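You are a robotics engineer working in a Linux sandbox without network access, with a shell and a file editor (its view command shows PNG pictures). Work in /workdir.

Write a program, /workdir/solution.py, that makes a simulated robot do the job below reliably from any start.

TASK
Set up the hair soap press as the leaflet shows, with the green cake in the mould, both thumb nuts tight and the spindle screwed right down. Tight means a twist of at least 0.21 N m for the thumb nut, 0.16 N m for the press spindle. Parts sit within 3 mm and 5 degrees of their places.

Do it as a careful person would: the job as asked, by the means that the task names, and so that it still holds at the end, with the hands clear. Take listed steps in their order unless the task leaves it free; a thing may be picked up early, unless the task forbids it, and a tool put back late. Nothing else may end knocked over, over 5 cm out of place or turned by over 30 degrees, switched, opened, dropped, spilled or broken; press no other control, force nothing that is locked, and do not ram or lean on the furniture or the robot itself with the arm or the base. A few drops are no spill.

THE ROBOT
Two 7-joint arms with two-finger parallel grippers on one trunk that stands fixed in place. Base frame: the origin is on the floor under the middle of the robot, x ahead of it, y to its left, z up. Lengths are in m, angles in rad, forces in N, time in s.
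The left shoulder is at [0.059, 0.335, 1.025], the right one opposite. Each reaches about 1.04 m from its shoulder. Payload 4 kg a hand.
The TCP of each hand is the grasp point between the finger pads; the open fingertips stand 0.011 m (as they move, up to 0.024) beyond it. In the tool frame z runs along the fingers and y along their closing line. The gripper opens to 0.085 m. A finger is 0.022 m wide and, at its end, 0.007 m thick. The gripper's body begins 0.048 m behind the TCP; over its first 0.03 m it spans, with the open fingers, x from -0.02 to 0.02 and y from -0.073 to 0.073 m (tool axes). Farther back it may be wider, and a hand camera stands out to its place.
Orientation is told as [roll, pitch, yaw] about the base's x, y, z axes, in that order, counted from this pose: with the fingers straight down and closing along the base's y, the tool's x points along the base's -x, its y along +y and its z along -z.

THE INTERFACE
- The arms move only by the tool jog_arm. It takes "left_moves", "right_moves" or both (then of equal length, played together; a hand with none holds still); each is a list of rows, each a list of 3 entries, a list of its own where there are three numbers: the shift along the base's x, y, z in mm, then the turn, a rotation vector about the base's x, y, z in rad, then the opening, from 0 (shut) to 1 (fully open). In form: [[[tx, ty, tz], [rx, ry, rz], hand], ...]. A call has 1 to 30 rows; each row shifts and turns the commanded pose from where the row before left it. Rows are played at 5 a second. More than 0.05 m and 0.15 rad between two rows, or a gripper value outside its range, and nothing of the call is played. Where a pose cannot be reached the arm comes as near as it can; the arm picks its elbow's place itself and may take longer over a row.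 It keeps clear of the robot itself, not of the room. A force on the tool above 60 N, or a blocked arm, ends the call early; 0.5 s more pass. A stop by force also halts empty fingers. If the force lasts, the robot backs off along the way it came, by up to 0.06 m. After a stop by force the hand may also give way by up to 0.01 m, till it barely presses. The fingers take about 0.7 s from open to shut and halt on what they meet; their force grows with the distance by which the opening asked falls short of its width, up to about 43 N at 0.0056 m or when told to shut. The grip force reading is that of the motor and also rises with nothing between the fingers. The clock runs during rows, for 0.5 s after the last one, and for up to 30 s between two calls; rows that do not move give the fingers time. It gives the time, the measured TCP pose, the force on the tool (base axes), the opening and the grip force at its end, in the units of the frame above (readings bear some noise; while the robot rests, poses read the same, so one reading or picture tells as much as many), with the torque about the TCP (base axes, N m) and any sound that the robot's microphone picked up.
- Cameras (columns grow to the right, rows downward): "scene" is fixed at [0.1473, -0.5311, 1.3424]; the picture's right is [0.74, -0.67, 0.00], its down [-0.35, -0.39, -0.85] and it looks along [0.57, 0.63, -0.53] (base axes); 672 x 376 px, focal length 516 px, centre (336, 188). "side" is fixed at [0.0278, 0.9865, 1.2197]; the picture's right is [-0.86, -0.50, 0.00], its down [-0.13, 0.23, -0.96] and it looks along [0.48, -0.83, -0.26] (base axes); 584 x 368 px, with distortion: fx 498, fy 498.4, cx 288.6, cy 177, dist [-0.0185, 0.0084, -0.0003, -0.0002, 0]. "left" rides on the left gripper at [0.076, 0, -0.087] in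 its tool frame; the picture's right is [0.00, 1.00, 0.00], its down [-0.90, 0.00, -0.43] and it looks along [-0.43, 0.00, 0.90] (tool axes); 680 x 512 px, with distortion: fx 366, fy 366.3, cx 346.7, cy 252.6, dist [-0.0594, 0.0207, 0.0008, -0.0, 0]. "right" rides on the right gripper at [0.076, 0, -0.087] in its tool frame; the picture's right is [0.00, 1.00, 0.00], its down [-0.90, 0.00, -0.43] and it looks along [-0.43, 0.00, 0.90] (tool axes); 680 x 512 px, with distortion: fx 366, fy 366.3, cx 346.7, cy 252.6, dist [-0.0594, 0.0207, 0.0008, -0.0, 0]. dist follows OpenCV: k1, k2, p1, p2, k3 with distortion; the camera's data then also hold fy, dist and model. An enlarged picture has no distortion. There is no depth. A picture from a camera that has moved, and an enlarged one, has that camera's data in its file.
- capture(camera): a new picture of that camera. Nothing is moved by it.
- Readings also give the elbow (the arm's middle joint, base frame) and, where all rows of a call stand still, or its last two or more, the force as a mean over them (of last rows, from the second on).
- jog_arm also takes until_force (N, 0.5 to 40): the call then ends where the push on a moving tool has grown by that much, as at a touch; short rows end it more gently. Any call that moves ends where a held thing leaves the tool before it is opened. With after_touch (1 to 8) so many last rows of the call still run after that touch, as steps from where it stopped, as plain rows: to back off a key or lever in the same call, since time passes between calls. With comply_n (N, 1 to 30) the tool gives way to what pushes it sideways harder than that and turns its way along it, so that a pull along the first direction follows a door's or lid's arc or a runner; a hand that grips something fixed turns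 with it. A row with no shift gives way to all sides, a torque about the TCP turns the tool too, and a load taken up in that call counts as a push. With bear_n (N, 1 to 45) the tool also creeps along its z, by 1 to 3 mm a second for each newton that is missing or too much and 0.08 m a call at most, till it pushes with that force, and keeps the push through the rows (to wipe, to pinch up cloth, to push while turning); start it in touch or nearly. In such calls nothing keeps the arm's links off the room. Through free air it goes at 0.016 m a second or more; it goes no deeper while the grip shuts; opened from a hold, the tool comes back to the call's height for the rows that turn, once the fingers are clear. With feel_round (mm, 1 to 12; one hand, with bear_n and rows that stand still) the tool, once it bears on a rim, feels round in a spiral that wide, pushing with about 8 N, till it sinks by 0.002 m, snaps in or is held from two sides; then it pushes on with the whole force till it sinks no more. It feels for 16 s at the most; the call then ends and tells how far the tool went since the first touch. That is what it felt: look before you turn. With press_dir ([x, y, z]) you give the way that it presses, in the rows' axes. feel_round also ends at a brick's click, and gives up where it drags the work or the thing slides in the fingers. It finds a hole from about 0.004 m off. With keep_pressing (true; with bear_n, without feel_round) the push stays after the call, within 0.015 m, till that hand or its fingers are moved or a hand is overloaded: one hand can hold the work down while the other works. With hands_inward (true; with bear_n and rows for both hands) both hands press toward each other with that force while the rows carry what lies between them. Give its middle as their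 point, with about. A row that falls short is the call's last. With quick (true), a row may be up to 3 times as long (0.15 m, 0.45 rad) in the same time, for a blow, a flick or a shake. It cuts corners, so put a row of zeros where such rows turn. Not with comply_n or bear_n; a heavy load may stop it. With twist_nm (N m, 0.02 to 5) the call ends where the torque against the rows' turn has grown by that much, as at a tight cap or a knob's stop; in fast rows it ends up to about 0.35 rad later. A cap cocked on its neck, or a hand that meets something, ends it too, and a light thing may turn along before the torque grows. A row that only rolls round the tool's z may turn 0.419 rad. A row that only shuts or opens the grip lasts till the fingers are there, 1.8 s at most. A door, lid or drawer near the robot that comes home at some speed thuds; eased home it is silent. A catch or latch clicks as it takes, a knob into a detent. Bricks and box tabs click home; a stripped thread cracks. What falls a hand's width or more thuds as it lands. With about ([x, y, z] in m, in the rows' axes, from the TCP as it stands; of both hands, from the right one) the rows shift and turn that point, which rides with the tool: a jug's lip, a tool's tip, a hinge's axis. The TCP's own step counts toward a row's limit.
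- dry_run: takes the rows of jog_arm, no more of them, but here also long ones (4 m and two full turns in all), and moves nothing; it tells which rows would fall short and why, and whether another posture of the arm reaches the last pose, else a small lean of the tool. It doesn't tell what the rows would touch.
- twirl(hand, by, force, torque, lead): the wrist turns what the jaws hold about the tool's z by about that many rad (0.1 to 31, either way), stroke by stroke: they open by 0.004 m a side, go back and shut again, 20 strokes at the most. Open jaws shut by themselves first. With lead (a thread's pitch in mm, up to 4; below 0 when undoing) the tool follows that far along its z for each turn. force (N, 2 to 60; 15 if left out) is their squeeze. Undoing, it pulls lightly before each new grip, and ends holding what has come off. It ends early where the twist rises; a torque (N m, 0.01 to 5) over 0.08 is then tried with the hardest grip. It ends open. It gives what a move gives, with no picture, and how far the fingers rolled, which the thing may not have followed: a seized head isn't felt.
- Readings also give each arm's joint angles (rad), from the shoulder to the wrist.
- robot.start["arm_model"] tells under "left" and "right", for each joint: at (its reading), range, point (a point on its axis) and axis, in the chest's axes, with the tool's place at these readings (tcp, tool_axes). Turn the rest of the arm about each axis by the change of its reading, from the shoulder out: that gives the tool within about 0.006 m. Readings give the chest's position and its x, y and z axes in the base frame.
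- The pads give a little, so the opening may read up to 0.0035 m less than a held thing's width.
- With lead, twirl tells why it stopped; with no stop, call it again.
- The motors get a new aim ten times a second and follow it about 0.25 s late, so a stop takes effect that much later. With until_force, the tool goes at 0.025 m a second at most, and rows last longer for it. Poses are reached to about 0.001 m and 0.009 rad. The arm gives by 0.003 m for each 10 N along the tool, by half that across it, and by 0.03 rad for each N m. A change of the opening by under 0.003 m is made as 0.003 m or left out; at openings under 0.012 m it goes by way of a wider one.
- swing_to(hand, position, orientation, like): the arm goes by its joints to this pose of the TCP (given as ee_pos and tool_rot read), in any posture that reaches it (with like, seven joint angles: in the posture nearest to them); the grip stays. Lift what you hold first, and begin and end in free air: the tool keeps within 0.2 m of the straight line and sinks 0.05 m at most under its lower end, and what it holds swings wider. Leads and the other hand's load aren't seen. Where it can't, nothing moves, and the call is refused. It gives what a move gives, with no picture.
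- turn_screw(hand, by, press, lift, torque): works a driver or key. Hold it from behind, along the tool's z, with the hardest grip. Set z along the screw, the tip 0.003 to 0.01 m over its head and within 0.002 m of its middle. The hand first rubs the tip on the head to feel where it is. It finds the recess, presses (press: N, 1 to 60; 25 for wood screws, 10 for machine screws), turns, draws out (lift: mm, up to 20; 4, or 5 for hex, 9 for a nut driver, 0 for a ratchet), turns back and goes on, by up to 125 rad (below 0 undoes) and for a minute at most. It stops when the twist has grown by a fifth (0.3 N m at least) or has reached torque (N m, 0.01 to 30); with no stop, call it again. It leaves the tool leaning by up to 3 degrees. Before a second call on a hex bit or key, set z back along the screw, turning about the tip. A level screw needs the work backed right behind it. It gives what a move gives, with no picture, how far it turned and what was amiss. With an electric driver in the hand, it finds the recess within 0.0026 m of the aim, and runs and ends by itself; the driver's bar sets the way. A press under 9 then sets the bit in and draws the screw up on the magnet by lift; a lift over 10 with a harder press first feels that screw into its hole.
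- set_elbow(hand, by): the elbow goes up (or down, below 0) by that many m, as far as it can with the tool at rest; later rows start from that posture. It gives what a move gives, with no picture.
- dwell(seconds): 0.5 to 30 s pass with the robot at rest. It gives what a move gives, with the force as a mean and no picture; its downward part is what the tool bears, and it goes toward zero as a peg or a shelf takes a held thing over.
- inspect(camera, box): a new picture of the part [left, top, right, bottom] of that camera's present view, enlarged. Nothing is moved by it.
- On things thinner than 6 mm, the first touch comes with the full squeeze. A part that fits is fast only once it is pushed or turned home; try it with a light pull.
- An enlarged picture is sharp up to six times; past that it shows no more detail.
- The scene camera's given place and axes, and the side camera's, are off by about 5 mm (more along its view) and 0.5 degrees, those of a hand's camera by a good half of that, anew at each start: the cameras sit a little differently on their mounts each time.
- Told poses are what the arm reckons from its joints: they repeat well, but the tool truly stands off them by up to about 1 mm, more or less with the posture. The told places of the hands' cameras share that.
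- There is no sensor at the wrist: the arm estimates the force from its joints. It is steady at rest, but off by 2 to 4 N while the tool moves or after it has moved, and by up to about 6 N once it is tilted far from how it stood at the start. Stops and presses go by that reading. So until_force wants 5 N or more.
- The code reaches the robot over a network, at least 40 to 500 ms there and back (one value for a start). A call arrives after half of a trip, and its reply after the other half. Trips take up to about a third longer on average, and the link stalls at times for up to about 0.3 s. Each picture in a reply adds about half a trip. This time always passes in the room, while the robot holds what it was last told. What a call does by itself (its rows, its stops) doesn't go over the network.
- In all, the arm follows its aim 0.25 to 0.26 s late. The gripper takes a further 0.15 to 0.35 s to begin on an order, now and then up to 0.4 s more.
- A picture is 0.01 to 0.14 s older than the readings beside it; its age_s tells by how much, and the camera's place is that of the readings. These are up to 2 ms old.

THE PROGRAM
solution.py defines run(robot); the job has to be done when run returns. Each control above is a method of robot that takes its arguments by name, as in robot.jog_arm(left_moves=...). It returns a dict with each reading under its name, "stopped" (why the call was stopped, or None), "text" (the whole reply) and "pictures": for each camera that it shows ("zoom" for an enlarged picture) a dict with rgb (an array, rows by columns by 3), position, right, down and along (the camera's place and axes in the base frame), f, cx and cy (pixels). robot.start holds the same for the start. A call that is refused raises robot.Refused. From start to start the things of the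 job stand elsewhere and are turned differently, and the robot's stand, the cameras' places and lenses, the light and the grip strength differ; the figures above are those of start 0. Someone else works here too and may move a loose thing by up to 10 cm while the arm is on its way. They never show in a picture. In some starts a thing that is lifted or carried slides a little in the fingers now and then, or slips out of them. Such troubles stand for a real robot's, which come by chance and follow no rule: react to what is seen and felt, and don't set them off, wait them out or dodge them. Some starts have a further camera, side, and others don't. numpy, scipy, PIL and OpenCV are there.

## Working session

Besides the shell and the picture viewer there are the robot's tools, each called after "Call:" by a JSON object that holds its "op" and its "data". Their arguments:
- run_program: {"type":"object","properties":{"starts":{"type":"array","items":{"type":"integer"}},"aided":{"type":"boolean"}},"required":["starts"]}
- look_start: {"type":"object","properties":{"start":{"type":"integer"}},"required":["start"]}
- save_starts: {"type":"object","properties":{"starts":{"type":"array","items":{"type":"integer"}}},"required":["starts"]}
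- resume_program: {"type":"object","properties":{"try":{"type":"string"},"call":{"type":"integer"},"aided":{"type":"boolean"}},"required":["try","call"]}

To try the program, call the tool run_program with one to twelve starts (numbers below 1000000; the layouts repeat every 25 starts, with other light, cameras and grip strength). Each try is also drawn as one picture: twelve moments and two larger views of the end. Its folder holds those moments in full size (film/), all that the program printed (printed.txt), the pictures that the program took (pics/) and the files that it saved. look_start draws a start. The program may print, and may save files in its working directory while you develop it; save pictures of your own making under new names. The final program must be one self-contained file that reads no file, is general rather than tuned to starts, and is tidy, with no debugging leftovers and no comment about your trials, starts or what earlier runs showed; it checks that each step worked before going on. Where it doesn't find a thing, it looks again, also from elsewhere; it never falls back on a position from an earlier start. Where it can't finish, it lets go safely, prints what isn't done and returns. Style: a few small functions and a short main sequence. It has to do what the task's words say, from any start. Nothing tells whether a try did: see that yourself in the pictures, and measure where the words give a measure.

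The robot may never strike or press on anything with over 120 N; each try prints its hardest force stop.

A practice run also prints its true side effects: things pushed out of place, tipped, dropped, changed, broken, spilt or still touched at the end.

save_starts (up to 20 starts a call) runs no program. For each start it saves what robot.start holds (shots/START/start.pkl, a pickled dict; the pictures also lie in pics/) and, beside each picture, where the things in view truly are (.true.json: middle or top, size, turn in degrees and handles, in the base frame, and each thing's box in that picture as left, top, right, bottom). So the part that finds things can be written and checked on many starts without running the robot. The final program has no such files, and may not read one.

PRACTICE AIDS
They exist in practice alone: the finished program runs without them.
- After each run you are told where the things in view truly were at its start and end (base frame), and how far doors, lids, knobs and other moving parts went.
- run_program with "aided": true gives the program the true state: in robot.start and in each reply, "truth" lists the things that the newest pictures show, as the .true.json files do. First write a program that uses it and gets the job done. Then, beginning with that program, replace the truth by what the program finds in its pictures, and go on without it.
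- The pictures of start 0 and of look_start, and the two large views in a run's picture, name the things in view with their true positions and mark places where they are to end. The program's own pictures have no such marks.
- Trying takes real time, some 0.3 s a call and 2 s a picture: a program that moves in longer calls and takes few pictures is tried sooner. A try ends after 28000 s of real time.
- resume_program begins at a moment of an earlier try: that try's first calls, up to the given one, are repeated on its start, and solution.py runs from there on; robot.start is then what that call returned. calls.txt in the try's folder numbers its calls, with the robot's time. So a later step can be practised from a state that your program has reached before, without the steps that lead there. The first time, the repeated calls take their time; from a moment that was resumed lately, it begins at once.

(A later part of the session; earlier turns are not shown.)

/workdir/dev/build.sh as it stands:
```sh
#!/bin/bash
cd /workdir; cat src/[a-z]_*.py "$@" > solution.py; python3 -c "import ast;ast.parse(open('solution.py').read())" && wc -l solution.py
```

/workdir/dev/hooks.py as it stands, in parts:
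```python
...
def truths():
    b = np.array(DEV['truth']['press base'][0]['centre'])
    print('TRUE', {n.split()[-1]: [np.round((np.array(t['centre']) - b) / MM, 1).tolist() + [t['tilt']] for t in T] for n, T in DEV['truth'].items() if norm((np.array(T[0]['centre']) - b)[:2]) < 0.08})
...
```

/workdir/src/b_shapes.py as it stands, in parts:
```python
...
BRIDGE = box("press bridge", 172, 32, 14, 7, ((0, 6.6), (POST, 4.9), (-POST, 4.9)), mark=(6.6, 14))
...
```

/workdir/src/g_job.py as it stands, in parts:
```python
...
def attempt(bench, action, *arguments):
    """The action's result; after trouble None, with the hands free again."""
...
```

Call:
{"op": "run_program", "data": {"starts": [13,14,15,16,17,18]}}

```text
start 13: the program ran to its end; ended at 1457 s after 557 calls; force stops 0; side effects: none; picture: runs/050_start13/film.png
truly, at the start (base frame, m): press base middle [0.733, 0.135, 0.808], turned -91.0 degrees; flower die middle [0.617, 0.102, 0.763], turned 72.0 degrees; mould ring middle [0.74, 0.29, 0.776], turned -91.0 degrees; soap cake middle [0.603, 0.367, 0.765], turned -73.0 degrees; press piston middle [0.773, 0.382, 0.77], turned -70.0 degrees; press bridge middle [0.54, 0.177, 0.761], turned -93.0 degrees; thumb nut middle [0.565, 0.008, 0.761], turned 153.0 degrees; thumb nut middle [0.617, -0.052, 0.761], turned 113.0 degrees; press spindle middle [0.698, -0.071, 0.775], turned 90.0 degrees; shampoo bar middle [0.638, -0.19, 0.755], turned -94.0 degrees; green mailer left inner wall middle [0.658, -0.301, 0.746], turned to 0.0 degrees (shut 90.0, open 0.0); parts stand middle [0.75, -0.045, 0.766], turned -91.0 degrees; green mailer left front ear middle [0.571, -0.38, 0.746], turned to -0.0 degrees (shut 90.0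, open 0.0); green mailer left wall top middle [0.658, -0.335, 0.746], turned to 0.0 degrees (shut 90.0, open 0.0); hair oil carton middle [0.758, -0.185, 0.756], turned -94.0 degrees; green mailer left outer wall middle [0.658, -0.37, 0.746], turned to -0.0 degrees (shut 90.0, open 0.0)
truly, at the end (base frame, m): press base middle [0.733, 0.135, 0.808], turned -91.0 degrees; flower die middle [0.734, 0.135, 0.772], turned 55.0 degrees; mould ring middle [0.734, 0.135, 0.793], turned -127.0 degrees; soap cake middle [0.733, 0.135, 0.792], turned -92.0 degrees; press piston middle [0.735, 0.135, 0.819], turned -86.0 degrees; press bridge middle [0.734, 0.136, 0.846], turned -91.0 degrees; thumb nut middle [0.734, 0.205, 0.86], turned 155.0 degrees; thumb nut middle [0.732, 0.065, 0.86], turned 98.0 degrees; press spindle middle [0.734, 0.136, 0.862], turned -161.0 degrees; green mailer front wall middle [0.57, -0.5, 0.746], turned to 0.0 degrees (shut 90.0, open 0.0); green mailer left front ear middle [0.571, -0.38, 0.746], turned to -0.0 degrees (shut 90.0, open 0.0); green mailer right front ear middle [0.571, -0.62, 0.746], turned to -0.0 degrees (shut 90.0, open 0.0); green mailer middle [0.658, -0.5, 0.746], turned -90.0 degrees; green mailer left outer wall middle [0.658, -0.37, 0.746], turned to -0.0 degrees (shut 90.0, open 0.0); green mailer right outer wall middle [0.658, -0.63, 0.746], turned to -0.0 degrees (shut 90.0, open 0.0); green mailer left wall top middle [0.658, -0.335, 0.746], turned to 0.0 degrees (shut 90.0, open 0.0)
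truly, parts that move: green mailer left inner wall turns from 90 (shut) to 0 (open) degrees: 0 at the start, 0 to 0 on the way, 0 at the end; green mailer left front ear turns from 90 (shut) to 0 (open) degrees: -0 at the start, -0 to -0 on the way, -0 at the end; green mailer left wall top turns from 90 (shut) to 0 (open) degrees: 0 at the start, 0 to 0 on the way, 0 at the end; green mailer left outer wall turns from 90 (shut) to 0 (open) degrees: -0 at the start, -0 to -0 on the way, -0 at the end; green mailer front wall turns from 90 (shut) to 0 (open) degrees: 0 at the start, 0 to 0 on the way, 0 at the end; green mailer right front ear turns from 90 (shut) to 0 (open) degrees: -0 at the start, -0 to -0 on the way, -0 at the end; green mailer right outer wall turns from 90 (shut) to 0 (open) degrees: -0 at the start, -0 to -0 on the way, -0 at the end; green mailer left back ear turns from 90 (shut) to 0 (open) degrees: 0 at the start, 0 to 0 on the way, 0 at the end

start 14: the program ran to its end; ended at 976 s after 366 calls; force stops 0; side effects: none; picture: runs/050_start14/film.png
truly, at the start (base frame, m): press base middle [0.717, -0.076, 0.808], turned -88.0 degrees; flower die middle [0.548, 0.147, 0.763], turned -88.0 degrees; mould ring middle [0.717, 0.079, 0.776], turned -88.0 degrees; soap cake middle [0.636, 0.084, 0.765], turned 166.0 degrees; press piston middle [0.716, 0.19, 0.766], turned -140.0 degrees; press bridge middle [0.592, -0.08, 0.761], turned -88.0 degrees; thumb nut middle [0.548, -0.17, 0.761], turned -76.0 degrees; thumb nut middle [0.538, -0.267, 0.761], turned 108.0 degrees; press spindle middle [0.672, -0.228, 0.775], turned -25.0 degrees; shampoo bar middle [0.638, -0.39, 0.755], turned -94.0 degrees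; parts stand middle [0.743, -0.255, 0.766], turned -88.0 degrees; hair oil carton middle [0.758, -0.385, 0.756], turned -94.0 degrees; green mailer left inner wall middle [0.658, -0.501, 0.746], turned to 0.0 degrees (shut 90.0, open 0.0); green mailer left wall top middle [0.658, -0.535, 0.746], turned to 0.0 degrees (shut 90.0, open 0.0); green mailer left front ear middle [0.572, -0.58, 0.746], turned to -0.0 degrees (shut 90.0, open 0.0); work board middle [0.782, -0.074, 0.749], turned -88.0 degrees
truly, at the end (base frame, m): press base middle [0.717, -0.076, 0.808], turned -88.0 degrees; flower die middle [0.717, -0.077, 0.772], turned -96.0 degrees; mould ring middle [0.717, -0.077, 0.793], turned -120.0 degrees; soap cake middle [0.717, -0.079, 0.792], turned 148.0 degrees; press piston middle [0.716, -0.077, 0.819], turned -154.0 degrees; press bridge middle [0.747, -0.13, 0.808], turned -58.0 degrees; thumb nut middle [0.548, -0.17, 0.761], turned -76.0 degrees; thumb nut middle [0.538, -0.267, 0.761], turned 108.0 degrees; press spindle middle [0.672, -0.228, 0.775], turned -25.0 degrees; green mailer left front ear middle [0.572, -0.58, 0.746], turned to -0.0 degrees (shut 90.0, open 0.0); green mailer left inner wall middle [0.658, -0.501, 0.746], turned to 0.0 degrees (shut 90.0, open 0.0); green mailer left wall top middle [0.658, -0.535, 0.746], turned to 0.0 degrees (shut 90.0, open 0.0); shampoo bar middle [0.638, -0.39, 0.755], turned -94.0 degrees; green mailer left outer wall middle [0.658, -0.57, 0.746], turned to -0.0 degrees (shut 90.0, open 0.0); green mailer front wall middle [0.571, -0.7, 0.746], turned to 0.0 degrees (shut 90.0, open 0.0); green mailer left back ear middle [0.745, -0.58, 0.746], turned to 0.0 degrees (shut 90.0, open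 0.0)
truly, parts that move: green mailer left inner wall turns from 90 (shut) to 0 (open) degrees: 0 at the start, 0 to 0 on the way, 0 at the end; green mailer left wall top turns from 90 (shut) to 0 (open) degrees: 0 at the start, 0 to 0 on the way, 0 at the end; green mailer left front ear turns from 90 (shut) to 0 (open) degrees: -0 at the start, -0 to -0 on the way, -0 at the end; green mailer left outer wall turns from 90 (shut) to 0 (open) degrees: -0 at the start, -0 to -0 on the way, -0 at the end; green mailer front wall turns from 90 (shut) to 0 (open) degrees: 0 at the start, 0 to 0 on the way, 0 at the end; green mailer left back ear turns from 90 (shut) to 0 (open) degrees: 0 at the start, 0 to 0 on the way, 0 at the end
Trouble: the press bridge is not on the press.
Trouble: the press bridge is not where it was.
Trouble: the press bridge is not on the press.
Trouble: the press bridge was not found.
Trouble: the press bridge is not on the press.
Trouble: the press bridge was not found.
Trouble: the press bridge is not on the press.
Trouble: the press bridge was not found.
Trouble: the press bridge is not on the press.
Trouble: the press bridge was not found.
Trouble: the press bridge is not on the press.
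Trouble: the press bridge was not found.
Trouble: the press bridge is not on the press.
Trouble: the press bridge is not where it was.
Trouble: the press bridge is not on the press.
Trouble: the press bridge was not found.
Trouble: the press bridge is not on the press.
Trouble: the press bridge is not where it was.
Trouble: the press bridge is not on the press.
Stopped: the press bridge is not in its place. Not done: press bridge, thumb nut, thumb nut, press spindle.

start 15: the program ran to its end; ended at 1726 s after 758 calls; force stops 0; side effects: none; picture: runs/050_start15/film.png
truly, at the start (base frame, m): press base middle [0.727, -0.035, 0.808], turned -85.0 degrees; flower die middle [0.576, 0.219, 0.763], turned -74.0 degrees; mould ring middle [0.729, 0.144, 0.776], turned -88.0 degrees; soap cake middle [0.65, 0.138, 0.765], turned 115.0 degrees; press piston middle [0.713, 0.237, 0.77], turned 151.0 degrees; press bridge middle [0.606, 0.007, 0.761], turned 107.0 degrees; thumb nut middle [0.549, -0.166, 0.761], turned 13.0 degrees; thumb nut middle [0.585, -0.234, 0.761], turned -144.0 degrees; press spindle middle [0.721, -0.264, 0.775], turned 5.0 degrees; shampoo bar middle [0.638, -0.34, 0.755], turned -94.0 degrees
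truly, at the end (base frame, m): press base middle [0.726, -0.034, 0.808], turned -86.0 degrees; flower die middle [0.727, -0.034, 0.772], turned -118.0 degrees; mould ring middle [0.727, -0.034, 0.793], turned -122.0 degrees; soap cake middle [0.725, -0.034, 0.792], turned 109.0 degrees; press piston middle [0.728, -0.034, 0.819], turned 136.0 degrees; press bridge middle [0.727, -0.035, 0.846], turned 94.0 degrees; thumb nut middle [0.721, 0.035, 0.86], turned 3.0 degrees; thumb nut middle [0.732, -0.104, 0.86], turned -172.0 degrees; press spindle middle [0.727, -0.035, 0.862], turned -136.0 degrees; green mailer left front ear middle [0.572, -0.53, 0.746], turned to -0.0 degrees (shut 90.0, open 0.0); green mailer left wall top middle [0.658, -0.485, 0.746], turned to 0.0 degrees (shut 90.0, open 0.0); green mailer left outer wall middle [0.658, -0.52, 0.746], turned to -0.0 degrees (shut 90.0, open 0.0); green mailer left inner wall middle [0.658, -0.451, 0.746], turned to 0.0 degrees (shut 90.0, open 0.0); green mailer front wall middle [0.571, -0.65, 0.746], turned to 0.0 degrees (shut 90.0, open 0.0); shampoo bar middle [0.638, -0.34, 0.755], turned -94.0 degrees; green mailer middle [0.658, -0.65, 0.746], turned -90.0 degrees
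truly, parts that move: green mailer left inner wall turns from 90 (shut) to 0 (open) degrees: 0 at the start, 0 to 0 on the way, 0 at the end; green mailer left wall top turns from 90 (shut) to 0 (open) degrees: 0 at the start, 0 to 0 on the way, 0 at the end; green mailer left front ear turns from 90 (shut) to 0 (open) degrees: -0 at the start, -0 to -0 on the way, -0 at the end; green mailer left outer wall turns from 90 (shut) to 0 (open) degrees: -0 at the start, -0 to -0 on the way, -0 at the end; green mailer front wall turns from 90 (shut) to 0 (open) degrees: 0 at the start, 0 to 0 on the way, 0 at the end; green mailer left back ear turns from 90 (shut) to 0 (open) degrees: 0 at the start, 0 to 0 on the way, 0 at the end

start 16: the program ran to its end; ended at 1786 s after 737 calls; force stops 0; side effects: none; picture: runs/050_start16/film.png
truly, at the start (base frame, m): press base middle [0.713, -0.082, 0.808], turned -92.0 degrees; flower die middle [0.582, 0.158, 0.763], turned -32.0 degrees; mould ring middle [0.689, 0.057, 0.776], turned -6.0 degrees; soap cake middle [0.681, 0.184, 0.761], turned -43.0 degrees; press piston middle [0.778, 0.158, 0.77], turned -133.0 degrees; press bridge middle [0.588, -0.079, 0.761], turned -92.0 degrees; thumb nut middle [0.535, -0.183, 0.761], turned 31.0 degrees; thumb nut middle [0.531, -0.296, 0.761], turned 123.0 degrees; press spindle middle [0.737, -0.193, 0.775], turned 56.0 degrees; shampoo bar middle [0.638, -0.39, 0.755], turned -94.0 degrees; parts stand middle [0.728, -0.263, 0.766], turned -92.0 degrees; green mailer left inner wall middle [0.658, -0.501, 0.746], turned to 0.0 degrees (shut 90.0, open 0.0); hair oil carton middle [0.758, -0.385, 0.756], turned -94.0 degrees; green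 mailer left front ear middle [0.572, -0.58, 0.746], turned to -0.0 degrees (shut 90.0, open 0.0); green mailer left wall top middle [0.658, -0.535, 0.746], turned to 0.0 degrees (shut 90.0, open 0.0)
truly, at the end (base frame, m): press base middle [0.713, -0.082, 0.808], turned -92.0 degrees; flower die middle [0.713, -0.082, 0.772], turned -31.0 degrees; mould ring middle [0.713, -0.083, 0.793], turned -35.0 degrees; soap cake middle [0.712, -0.081, 0.792], turned -57.0 degrees; press piston middle [0.713, -0.082, 0.819], turned -153.0 degrees; press bridge middle [0.714, -0.082, 0.846], turned -92.0 degrees; thumb nut middle [0.715, -0.012, 0.86], turned 16.0 degrees; thumb nut middle [0.711, -0.152, 0.86], turned 111.0 degrees; press spindle middle [0.714, -0.082, 0.862], turned 168.0 degrees; green mailer left front ear middle [0.572, -0.58, 0.746], turned to -0.0 degrees (shut 90.0, open 0.0); green mailer left inner wall middle [0.658, -0.501, 0.746], turned to 0.0 degrees (shut 90.0, open 0.0); green mailer left wall top middle [0.658, -0.535, 0.746], turned to 0.0 degrees (shut 90.0, open 0.0); shampoo bar middle [0.638, -0.39, 0.755], turned -94.0 degrees; green mailer left outer wall middle [0.658, -0.57, 0.746], turned to -0.0 degrees (shut 90.0, open 0.0); green mailer front wall middle [0.571, -0.7, 0.746], turned to 0.0 degrees (shut 90.0, open 0.0); green mailer left back ear middle [0.745, -0.58, 0.746], turned to 0.0 degrees (shut 90.0, open 0.0)
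truly, parts that move: green mailer left inner wall turns from 90 (shut) to 0 (open) degrees: 0 at the start, 0 to 0 on the way, 0 at the end; green mailer left front ear turns from 90 (shut) to 0 (open) degrees: -0 at the start, -0 to -0 on the way, -0 at the end; green mailer left wall top turns from 90 (shut) to 0 (open) degrees: 0 at the start, 0 to 0 on the way, 0 at the end; green mailer left outer wall turns from 90 (shut) to 0 (open) degrees: -0 at the start, -0 to -0 on the way, -0 at the end; green mailer front wall turns from 90 (shut) to 0 (open) degrees: 0 at the start, 0 to 0 on the way, 0 at the end; green mailer left back ear turns from 90 (shut) to 0 (open) degrees: 0 at the start, 0 to 0 on the way, 0 at the end

start 17: the program ran to its end; ended at 1795 s after 759 calls; force stops 0; side effects: none; picture: runs/050_start17/film.png
truly, at the start (base frame, m): press base middle [0.731, 0.017, 0.808], turned -90.0 degrees; flower die middle [0.567, 0.163, 0.763], turned -72.0 degrees; mould ring middle [0.736, 0.172, 0.776], turned -90.0 degrees; soap cake middle [0.659, 0.156, 0.765], turned 108.0 degrees; press piston middle [0.602, 0.284, 0.766], turned -69.0 degrees; press bridge middle [0.606, 0.017, 0.761], turned -90.0 degrees; thumb nut middle [0.547, -0.055, 0.761], turned -173.0 degrees; thumb nut middle [0.561, -0.133, 0.761], turned 2.0 degrees; press spindle middle [0.689, -0.129, 0.775], turned 3.0 degrees; shampoo bar middle [0.638, -0.29, 0.755], turned -94.0 degrees; parts stand middle [0.752, -0.163, 0.766], turned -90.0 degrees; hair oil carton middle [0.758, -0.285, 0.756], turned -94.0 degrees; green mailer left inner wall middle [0.658, -0.401, 0.746], turned to 0.0 degrees (shut 90.0, open 0.0); green mailer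 left wall top middle [0.658, -0.435, 0.746], turned to 0.0 degrees (shut 90.0, open 0.0); work board middle [0.796, 0.018, 0.749], turned -90.0 degrees; green mailer left front ear middle [0.571, -0.48, 0.746], turned to -0.0 degrees (shut 90.0, open 0.0)
truly, at the end (base frame, m): press base middle [0.732, 0.018, 0.808], turned -90.0 degrees; flower die middle [0.732, 0.017, 0.772], turned -92.0 degrees; mould ring middle [0.732, 0.016, 0.793], turned -129.0 degrees; soap cake middle [0.73, 0.018, 0.792], turned 94.0 degrees; press piston middle [0.732, 0.016, 0.819], turned -88.0 degrees; press bridge middle [0.732, 0.019, 0.846], turned -90.0 degrees; thumb nut middle [0.732, 0.088, 0.86], turned 175.0 degrees; thumb nut middle [0.732, -0.052, 0.86], turned -26.0 degrees; press spindle middle [0.732, 0.019, 0.862], turned 150.0 degrees; green mailer left front ear middle [0.571, -0.48, 0.746], turned to -0.0 degrees (shut 90.0, open 0.0); green mailer front wall middle [0.57, -0.6, 0.746], turned to 0.0 degrees (shut 90.0, open 0.0); green mailer left outer wall middle [0.658, -0.47, 0.746], turned to -0.0 degrees (shut 90.0, open 0.0); green mailer left wall top middle [0.658, -0.435, 0.746], turned to 0.0 degrees (shut 90.0, open 0.0); green mailer left inner wall middle [0.658, -0.401, 0.746], turned to 0.0 degrees (shut 90.0, open 0.0); green mailer middle [0.658, -0.6, 0.746], turned -90.0 degrees; green mailer left back ear middle [0.745, -0.48, 0.746], turned to 0.0 degrees (shut 90.0, open 0.0)
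truly, parts that move: green mailer left inner wall turns from 90 (shut) to 0 (open) degrees: 0 at the start, 0 to 0 on the way, 0 at the end; green mailer left wall top turns from 90 (shut) to 0 (open) degrees: 0 at the start, 0 to 0 on the way, 0 at the end; green mailer left front ear turns from 90 (shut) to 0 (open) degrees: -0 at the start, -0 to -0 on the way, -0 at the end; green mailer left outer wall turns from 90 (shut) to 0 (open) degrees: -0 at the start, -0 to -0 on the way, -0 at the end; green mailer front wall turns from 90 (shut) to 0 (open) degrees: 0 at the start, 0 to 0 on the way, 0 at the end; green mailer right front ear turns from 90 (shut) to 0 (open) degrees: -0 at the start, -0 to -0 on the way, -0 at the end; green mailer left back ear turns from 90 (shut) to 0 (open) degrees: 0 at the start, 0 to 0 on the way, 0 at the end

start 18: the program ran to its end; ended at 1953 s after 826 calls; force stops 0; side effects: none; picture: runs/050_start18/film.png
truly, at the start (base frame, m): press base middle [0.713, 0.03, 0.808], turned -90.0 degrees; flower die middle [0.593, 0.18, 0.763], turned -90.0 degrees; mould ring middle [0.742, 0.169, 0.776], turned 2.0 degrees; soap cake middle [0.661, 0.169, 0.765], turned 78.0 degrees; press piston middle [0.735, 0.264, 0.77], turned -48.0 degrees; press bridge middle [0.541, 0.048, 0.761], turned -103.0 degrees; thumb nut middle [0.628, -0.11, 0.761], turned -90.0 degrees; thumb nut middle [0.562, -0.128, 0.761], turned -28.0 degrees; press spindle middle [0.735, -0.245, 0.76], turned -57.0 degrees; shampoo bar middle [0.638, -0.29, 0.755], turned -94.0 degrees; parts stand middle [0.733, -0.15, 0.766], turned -90.0 degrees; work board middle [0.778, 0.03, 0.749], turned -90.0 degrees
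truly, at the end (base frame, m): press base middle [0.713, 0.03, 0.808], turned -91.0 degrees; flower die middle [0.713, 0.029, 0.772], turned -118.0 degrees; mould ring middle [0.712, 0.029, 0.793], turned -51.0 degrees; soap cake middle [0.713, 0.031, 0.792], turned 58.0 degrees; press piston middle [0.712, 0.029, 0.819], turned -60.0 degrees; press bridge middle [0.714, 0.03, 0.846], turned -90.0 degrees; thumb nut middle [0.714, 0.1, 0.86], turned -100.0 degrees; thumb nut middle [0.712, -0.04, 0.86], turned -61.0 degrees; press spindle middle [0.714, 0.03, 0.862], turned 109.0 degrees; green mailer left front ear middle [0.572, -0.48, 0.746], turned to -0.0 degrees (shut 90.0, open 0.0); green mailer front wall middle [0.57, -0.6, 0.746], turned to 0.0 degrees (shut 90.0, open 0.0); green mailer left outer wall middle [0.658, -0.47, 0.746], turned to -0.0 degrees (shut 90.0, open 0.0); green mailer left wall top middle [0.658, -0.435, 0.746], turned to 0.0 degrees (shut 90.0, open 0.0); green mailer left inner wall middle [0.658, -0.401, 0.746], turned to 0.0 degrees (shut 90.0, open 0.0); green mailer middle [0.658, -0.6, 0.746], turned -90.0 degrees; green mailer right front ear middle [0.572, -0.72, 0.746], turned to -0.0 degrees (shut 90.0, open 0.0)
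truly, parts that move: green mailer left inner wall turns from 90 (shut) to 0 (open) degrees: 0 at the start, 0 to 0 on the way, 0 at the end; green mailer left front ear turns from 90 (shut) to 0 (open) degrees: -0 at the start, -0 to -0 on the way, -0 at the end; green mailer left wall top turns from 90 (shut) to 0 (open) degrees: 0 at the start, 0 to 0 on the way, 0 at the end; green mailer left outer wall turns from 90 (shut) to 0 (open) degrees: -0 at the start, -0 to -0 on the way, -0 at the end; green mailer front wall turns from 90 (shut) to 0 (open) degrees: 0 at the start, 0 to 0 on the way, 0 at the end; green mailer left back ear turns from 90 (shut) to 0 (open) degrees: 0 at the start, 0 to 0 on the way, 0 at the end; green mailer right front ear turns from 90 (shut) to 0 (open) degrees: -0 at the start, -0 to -0 on the way, -0 at the end
Trouble: the left arm was stopped on its way.
```

```bash
cd /workdir; ls runs/050_start14 runs/050_start14/film; ls runs/050_start14/pics | wc -l; sed -n 100,175p runs/050_start14/calls.txt | cut -c1-260
```

```text
runs/050_start14:
calls.txt
film
film.png
pics
printed.txt
solution.py

runs/050_start14/film:
00_0s.png
01_31s.png
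02_97s.png
03_126s.png
04_159s.png
05_201s.png
06_270s.png
07_336s.png
08_449s.png
09_576s.png
10_796s.png
11_976s.png
252
100 235.8 s jog_arm
101 237.7 s jog_arm
102 239.3 s jog_arm
103 242.5 s jog_arm
104 242.6 s inspect
105 243.1 s inspect
106 245.0 s jog_arm
107 248.2 s jog_arm
108 250.2 s jog_arm
109 251.7 s jog_arm
110 253.5 s jog_arm
111 256.0 s jog_arm
112 256.2 s inspect
113 259.0 s jog_arm
114 259.1 s inspect
115 260.9 s jog_arm
116 263.5 s swing_to
117 267.0 s jog_arm
118 267.1 s inspect
119 269.8 s jog_arm
120 269.9 s inspect
121 276.2 s jog_arm
122 276.4 s inspect
123 279.9 s jog_arm
124 280.2 s inspect
125 284.2 s jog_arm
126 288.7 s jog_arm
127 288.8 s inspect
128 291.7 s jog_arm
129 293.1 s jog_arm
130 294.8 s jog_arm
131 298.2 s jog_arm
132 298.3 s inspect
133 300.0 s jog_arm
134 300.1 s inspect
135 300.6 s inspect
136 302.3 s jog_arm
137 305.5 s jog_arm
138 308.8 s jog_arm
139 310.3 s jog_arm
140 312.1 s jog_arm
141 314.6 s jog_arm
142 314.7 s inspect
143 317.7 s jog_arm
144 317.8 s inspect
145 320.2 s jog_arm
146 323.1 s swing_to
147 327.1 s jog_arm
148 327.3 s inspect
149 329.8 s jog_arm
150 329.9 s inspect
151 335.9 s jog_arm
152 336.1 s inspect
153 338.9 s jog_arm
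154 339.0 s inspect
155 343.8 s jog_arm
156 348.5 s jog_arm
157 348.6 s inspect
158 351.4 s jog_arm
159 353.3 s jog_arm
160 354.9 s jog_arm
161 357.4 s jog_arm
162 357.5 s inspect
163 358.0 s inspect
164 359.6 s jog_arm
165 360.6 s jog_arm
166 363.1 s jog_arm
167 383.9 s jog_arm
168 386.1 s jog_arm
169 387.9 s jog_arm
170 392.8 s jog_arm
171 392.9 s inspect
172 395.7 s jog_arm
173 395.8 s inspect
174 398.6 s jog_arm
175 400.0 s jog_arm
```

View /workdir/runs/050_start14/film.png

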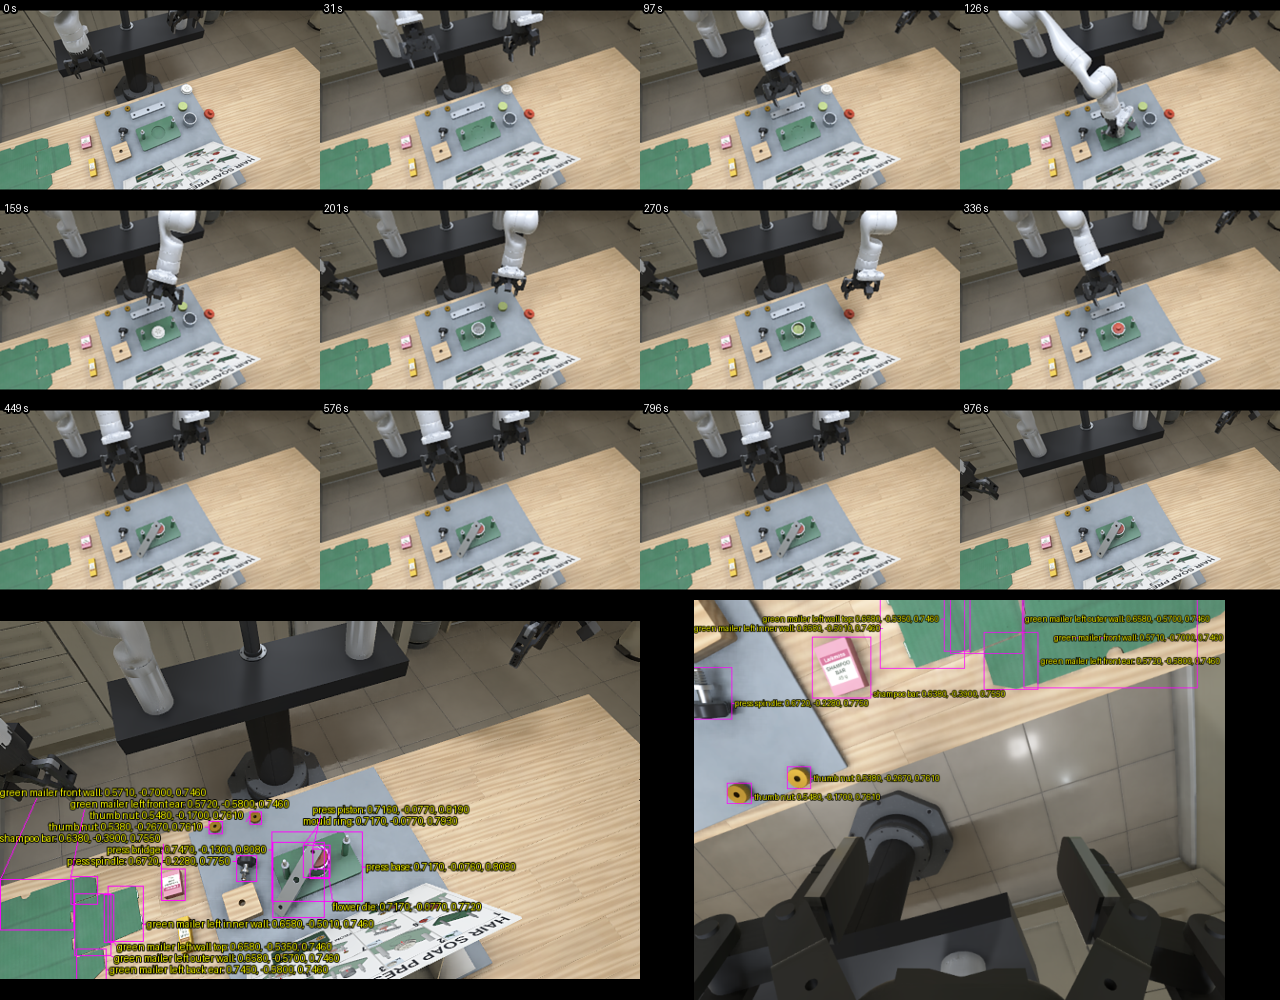

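```bash
cd /workdir; ls runs/050_start14/pics | grep png | tr '\n' ' ' | cut -c1-1500; cat dev/mont.py
```

```text
000_left.png 000_right.png 000_scene.png 000_side.png 004_zoom.png 005_zoom.png 009_zoom.png 010_zoom.png 013_zoom.png 016_zoom.png 020_zoom.png 024_zoom.png 029_zoom.png 032_zoom.png 038_zoom.png 040_zoom.png 043_zoom.png 045_zoom.png 049_zoom.png 056_zoom.png 057_zoom.png 066_zoom.png 068_zoom.png 073_zoom.png 076_zoom.png 078_zoom.png 081_zoom.png 084_zoom.png 090_zoom.png 091_zoom.png 100_zoom.png 102_zoom.png 104_zoom.png 107_zoom.png 112_zoom.png 114_zoom.png 116_zoom.png 118_zoom.png 122_zoom.png 128_zoom.png 129_zoom.png 137_zoom.png 139_zoom.png 143_zoom.png 146_zoom.png 148_zoom.png 150_zoom.png 154_zoom.png 159_zoom.png 162_zoom.png 163_zoom.png 170_zoom.png 173_zoom.png 177_zoom.png 179_zoom.png 182_zoom.png 184_zoom.png 187_zoom.png 193_zoom.png 194_zoom.png 203_zoom.png 205_zoom.png 212_zoom.png 215_zoom.png 218_zoom.png 221_zoom.png 226_zoom.png 228_zoom.png 230_zoom.png 232_zoom.png 236_zoom.png 239_zoom.png 242_zoom.png 245_zoom.png 250_zoom.png 252_zoom.png 255_zoom.png 258_zoom.png 261_zoom.png 265_zoom.png 270_zoom.png 272_zoom.png 275_zoom.png 278_zoom.png 281_zoom.png 285_zoom.png 289_zoom.png 292_zoom.png 295_zoom.png 298_zoom.png 301_zoom.png 304_zoom.png 309_zoom.png 311_zoom.png 314_zoom.png 317_zoom.png 320_zoom.png 323_zoom.png 328_zoom.png 330_zoom.png 333_zoom.png 336_zoom.png 339_zoom.png 342_zoom.png 347_zoom.png 349_zoom.png 351_zoom.png 353_zoom.png 356_zoom.png 359_zoom.png 362_zoom.png 365_zoom.png 370_zoom.png 372_zoom.png 375_zoom.png 378
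import sys
from PIL import Image, ImageDraw
def mont(files,out,cols=2,scale=1.0):
    ims=[Image.open(f).convert('RGB') for f in files]
    w=int(max(i.width for i in ims)*scale);h=int(max(i.height for i in ims)*scale)
    W=Image.new('RGB',(w*cols,h*((len(ims)+cols-1)//cols)))
    for k,(i,f) in enumerate(zip(ims,files)):
        i=i.resize((int(i.width*scale),int(i.height*scale)),Image.LANCZOS)
        ImageDraw.Draw(i).text((3,3),f.split('/')[-1],fill=(255,0,255))
        W.paste(i,(w*(k%cols),h*(k//cols)))
    W.save(out)
if __name__=='__main__':
    mont(sys.argv[4:],sys.argv[1],int(sys.argv[2]),float(sys.argv[3]))
```

```bash
cd /workdir/runs/050_start14/pics; python3 ../../../dev/mont.py /tmp/m.png 3 0.62 148_zoom.png 150_zoom.png 154_zoom.png 159_zoom.png 162_zoom.png 163_zoom.png 170_zoom.png 173_zoom.png 177_zoom.png; sed -n 150,175p ../calls.txt; head -3 ../calls.txt
```

```text
150 329.9 s inspect
151 335.9 s jog_arm
152 336.1 s inspect
153 338.9 s jog_arm
154 339.0 s inspect
155 343.8 s jog_arm
156 348.5 s jog_arm
157 348.6 s inspect
158 351.4 s jog_arm
159 353.3 s jog_arm
160 354.9 s jog_arm
161 357.4 s jog_arm
162 357.5 s inspect
163 358.0 s inspect
164 359.6 s jog_arm
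165 360.6 s jog_arm
166 363.1 s jog_arm
167 383.9 s jog_arm
168 386.1 s jog_arm
169 387.9 s jog_arm
170 392.8 s jog_arm
171 392.9 s inspect
172 395.7 s jog_arm
173 395.8 s inspect
174 398.6 s jog_arm
175 400.0 s jog_arm
1 1.0 s jog_arm
2 9.4 s swing_to
3 9.5 s inspect
```

View /tmp/m.png

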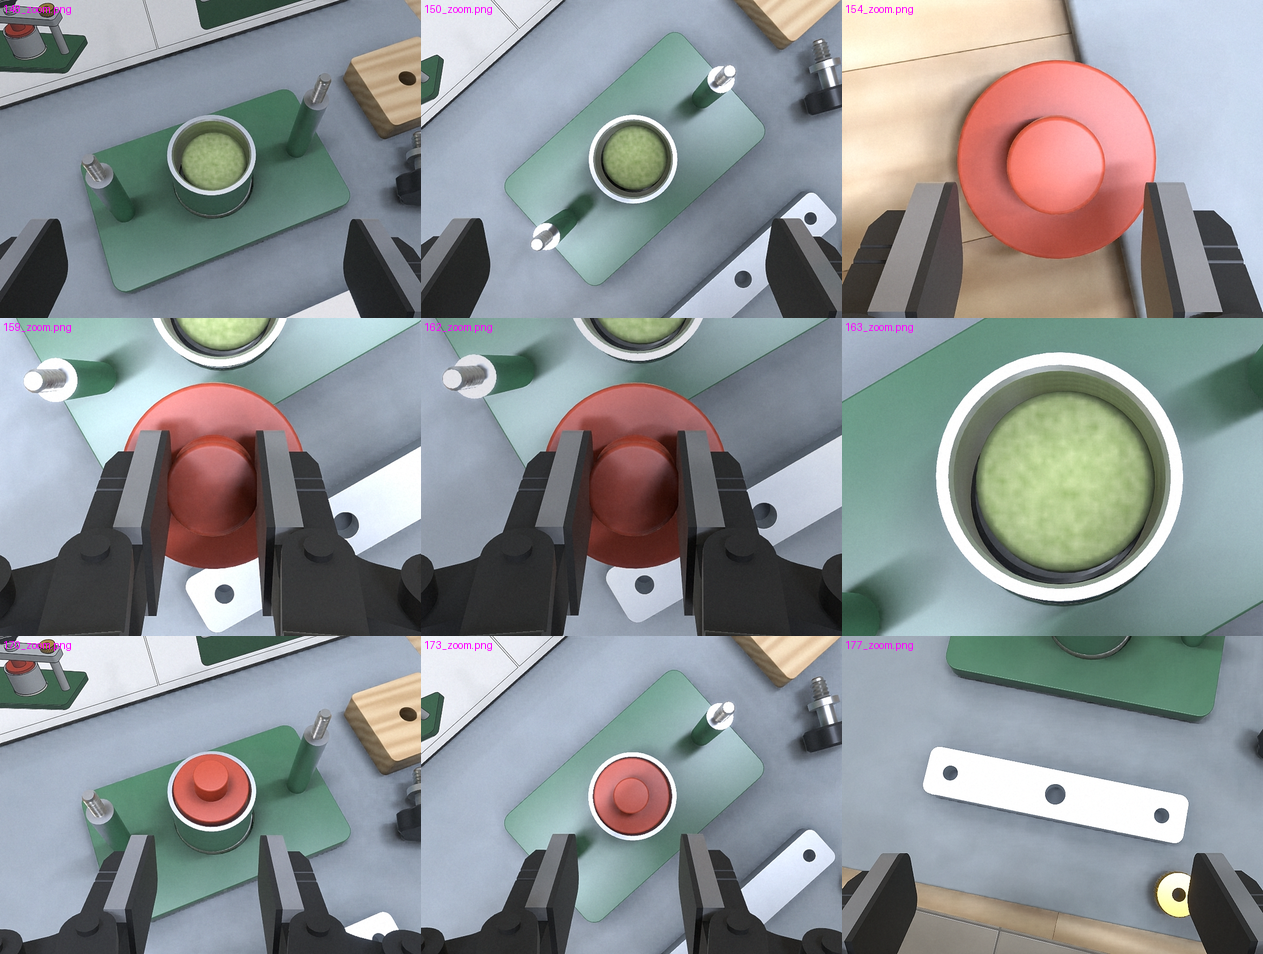

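```bash
cd /workdir/runs/050_start14/pics; python3 ../../../dev/mont.py /tmp/m.png 3 0.62 179_zoom.png 182_zoom.png 184_zoom.png 187_zoom.png 193_zoom.png 194_zoom.png 203_zoom.png 205_zoom.png 212_zoom.png
```

```text
(no output)
```

View /tmp/m.png

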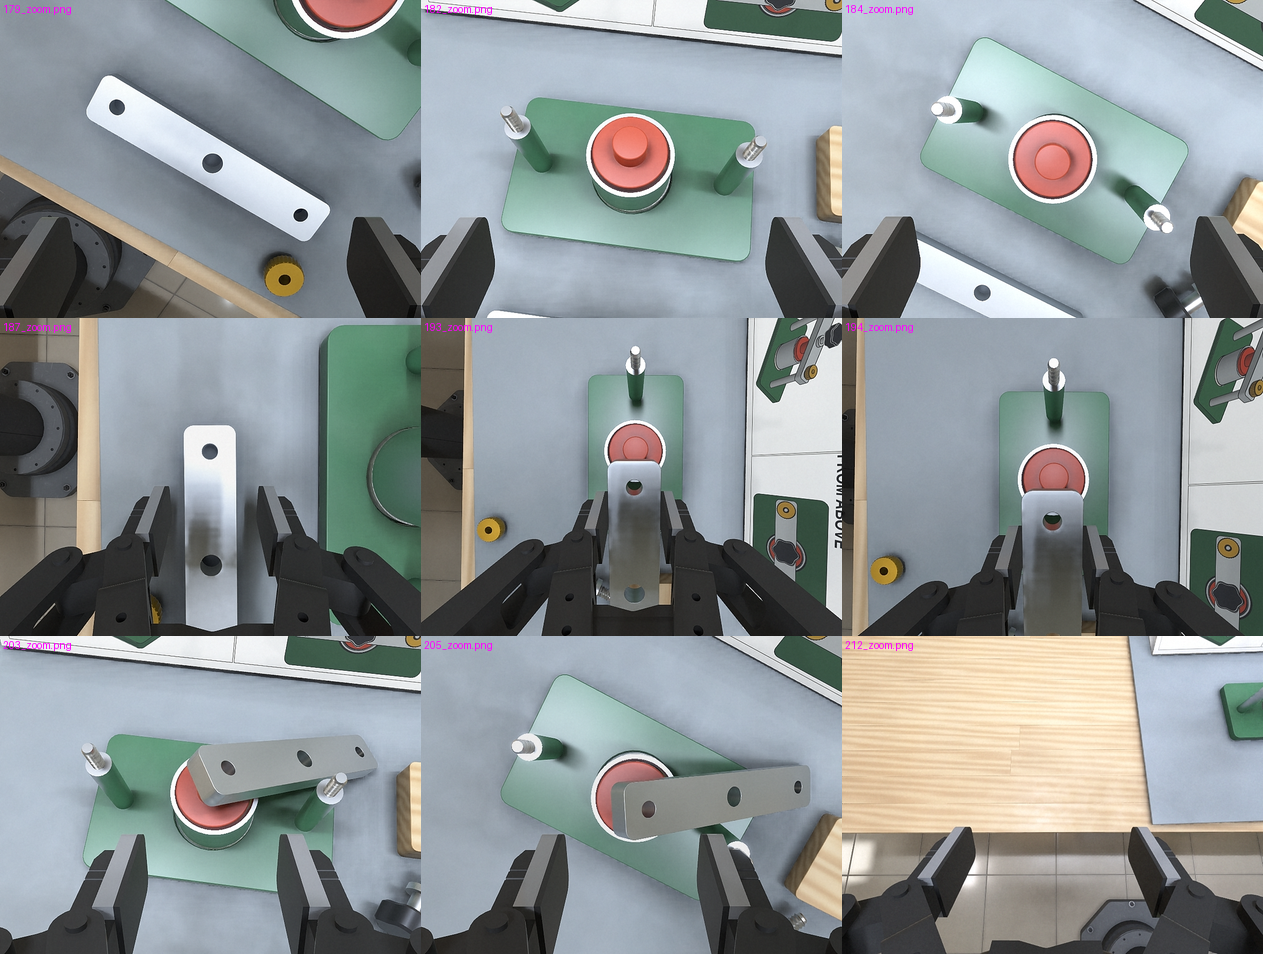

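```bash
cd /workdir; cat > dev/x13.py <<'EOF'


STEPS = STEPS[:5]
_mount = mount
def mount(bench, step):
    if step.shape is BRIDGE:
        attempt(bench, carry, step); attempt(bench, find_on_press, step); truths()
    else:
        _mount(bench, step)
EOF
dev/build.sh dev/hooks.py dev/x13.py
```

```text
1342 solution.py
```

Call:
{"op": "run_program", "data": {"starts": [14], "aided": true}}

```text
start 14: the program ran to its end; ended at 371 s after 174 calls; force stops 0; side effects: none; picture: runs/051_start14/film.png
truly, at the start (base frame, m): press base middle [0.717, -0.076, 0.808], turned -88.0 degrees; flower die middle [0.548, 0.147, 0.763], turned -88.0 degrees; mould ring middle [0.717, 0.079, 0.776], turned -88.0 degrees; soap cake middle [0.636, 0.084, 0.765], turned 166.0 degrees; press piston middle [0.716, 0.19, 0.766], turned -140.0 degrees; press bridge middle [0.592, -0.08, 0.761], turned -88.0 degrees; thumb nut middle [0.548, -0.17, 0.761], turned -76.0 degrees; thumb nut middle [0.538, -0.267, 0.761], turned 108.0 degrees; press spindle middle [0.672, -0.228, 0.775], turned -25.0 degrees; shampoo bar middle [0.638, -0.39, 0.755], turned -94.0 degrees; parts stand middle [0.743, -0.255, 0.766], turned -88.0 degrees; hair oil carton middle [0.758, -0.385, 0.756], turned -94.0 degrees; green mailer left inner wall middle [0.658, -0.501, 0.746], turned to 0.0 degrees (shut 90.0, open 0.0); green mailer left wall top middle [0.658, -0.535, 0.746], turned to 0.0 degrees (shut 90.0, open 0.0); green mailer left front ear middle [0.572, -0.58, 0.746], turned to -0.0 degrees (shut 90.0, open 0.0); work board middle [0.782, -0.074, 0.749], turned -88.0 degrees
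truly, at the end (base frame, m): press base middle [0.717, -0.076, 0.808], turned -88.0 degrees; flower die middle [0.718, -0.076, 0.772], turned -92.0 degrees; mould ring middle [0.719, -0.077, 0.793], turned -115.0 degrees; soap cake middle [0.717, -0.076, 0.792], turned 147.0 degrees; press piston middle [0.719, -0.077, 0.819], turned -155.0 degrees; press bridge middle [0.717, -0.076, 0.846], turned -89.0 degrees; thumb nut middle [0.548, -0.17, 0.761], turned -76.0 degrees; thumb nut middle [0.538, -0.267, 0.761], turned 108.0 degrees; press spindle middle [0.672, -0.228, 0.775], turned -25.0 degrees; green mailer left front ear middle [0.572, -0.58, 0.746], turned to -0.0 degrees (shut 90.0, open 0.0); green mailer left inner wall middle [0.658, -0.501, 0.746], turned to 0.0 degrees (shut 90.0, open 0.0); green mailer left wall top middle [0.658, -0.535, 0.746], turned to 0.0 degrees (shut 90.0, open 0.0); shampoo bar middle [0.638, -0.39, 0.755], turned -94.0 degrees; green mailer left outer wall middle [0.658, -0.57, 0.746], turned to -0.0 degrees (shut 90.0, open 0.0); green mailer front wall middle [0.571, -0.7, 0.746], turned to 0.0 degrees (shut 90.0, open 0.0); green mailer left back ear middle [0.745, -0.58, 0.746], turned to 0.0 degrees (shut 90.0, open 0.0)
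truly, parts that move: green mailer left inner wall turns from 90 (shut) to 0 (open) degrees: 0 at the start, 0 to 0 on the way, 0 at the end; green mailer left wall top turns from 90 (shut) to 0 (open) degrees: 0 at the start, 0 to 0 on the way, 0 at the end; green mailer left front ear turns from 90 (shut) to 0 (open) degrees: -0 at the start, -0 to -0 on the way, -0 at the end; green mailer left outer wall turns from 90 (shut) to 0 (open) degrees: -0 at the start, -0 to -0 on the way, -0 at the end; green mailer front wall turns from 90 (shut) to 0 (open) degrees: 0 at the start, 0 to 0 on the way, 0 at the end; green mailer left back ear turns from 90 (shut) to 0 (open) degrees: 0 at the start, 0 to 0 on the way, 0 at the end
  0.29 0.41] grip 24.5
put cost 0.00 [-11.34 -21.15   3.81]
load load 0.63 shift [ 0.13 -0.03 -0.53] tilt [0.46 1.15 0.2 ] width 0.0216  TRUE [-0.25  0.01 -1.05] tilt 0 vs 0.2
put cost 0.00 [-11.34 -19.84   3.53]
load load 0.78 shift [ 0.02  0.02 -0.02] tilt [0.32 0.04 0.13] width 0.0216  TRUE [-0.25 -0.22 -0.13] tilt 2 vs 0.3
near mould ring 0.86 [719 -77 794] tilt 0.0 err [-0.3  0.4  1.2] tilt 0 rel [ 0.2  0.7 -0. ] yaw -0.00
put cost 0.00 [-11.82 -19.52   2.97]
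PUT False [ 0.31 -0.03 -0.4 ] [ 2.  -1.7  0.3]
base press base 0.42 [718 -76 808] tilt 0.0 err [0.6 0.  0.4] tilt 0 rel [-0.  -0.5 -0.6] yaw -0.03
ON PRESS press piston 0.64 [719 -76 818] tilt 0.0 err [ 0.4  0.5 -0.5] tilt 0 rel [-0.6 -1.8 48.5] yaw 0.47
=== checkpoint 5 calls 144 time 309.5 real 181 cpu 55
TRUE {'base': [[0.0, 0.0, 0.0, 0]], 'die': [[1.0, 0.0, -36.0, 0]], 'ring': [[2.0, -1.0, -15.0, 0]], 'cake': [[0.0, 0.0, -16.0, 0]], 'piston': [[2.0, -1.0, 11.0, 0]], 'board': [[65.0, 2.0, -59.0, 0]]}
measure press bridge 0.93 [593 -79 760] tilt 0.0 err [ 0.8  0.6 -0.8] tilt 0
plan press bridge cost 1.10 right grip 2 lean 24 tilt 0 -> 0 [23.99  0.75 66.75] [23.99  0.74 70.75] [ 0.72 -0.08  0.84]
base press base 0.47 [718 -76 809] tilt 0.0 err [0.8 0.4 0.9] tilt 0 rel [ 0.4 -0.2  0.5] yaw -0.19
again 1.00 press bridge 0.92 [592 -79 760] tilt 0.0 err [ 0.2  0.6 -0.8] tilt 0 rel [0.1 0.6 0. ] yaw 0.04
width 0.032 tool error [ 0.95  0.16 -0.44] grip 25.0
put cost 0.34 [23.99  0.66 70.52]
load load 0.82 shift [ 0.1   0.05 -0.22] tilt [-0.1   0.16 -0.04] width 0.032  TRUE [-1.2   0.23 -1.  ] tilt 0 vs 0.2
near press base 0.67 [717 -76 809] tilt 0.0 err [-0.2  0.3  0.9] tilt 0 rel [-0.1  1.   0. ] yaw -0.03
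put cost 0.32 [23.82  0.72 70.39]
PUT False [ 0.51 -0.29 -1.16] [-0.2  1.1 -0.6]
base press base 0.39 [717 -75 808] tilt 0.0 err [0.3 0.5 0.4] tilt 0 rel [ 0.2 -0.6 -0.5] yaw 0.27
ON PRESS press bridge 0.81 [718 -76 845] tilt 0.0 err [ 0.5  0.4 -0.6] tilt 0 rel [-0.1 -0.2 83.9] yaw -0.49
TRUE {'base': [[0.0, 0.0, 0.0, 0]], 'die': [[1.0, 0.0, -36.0, 0]], 'ring': [[2.0, -1.0, -15.0, 0]], 'cake': [[0.0, 0.0, -16.0, 0]], 'piston': [[2.0, -1.0, 11.0, 0]], 'bridge': [[0.0, 0.0, 38.0, 0]], 'board': [[65.0, 2.0, -59.0, 0]]}
=== checkpoint 5 calls 174 time 370.6 real 210 cpu 59
TRUE {'base': [[0.0, 0.0, 0.0, 0]], 'die': [[1.0, 0.0, -36.0, 0]], 'ring': [[2.0, -1.0, -15.0, 0]], 'cake': [[0.0, 0.0, -16.0, 0]], 'piston': [[2.0, -1.0, 11.0, 0]], 'bridge': [[0.0, 0.0, 38.0, 0]], 'board': [[65.0, 2.0, -59.0, 0]]}
```

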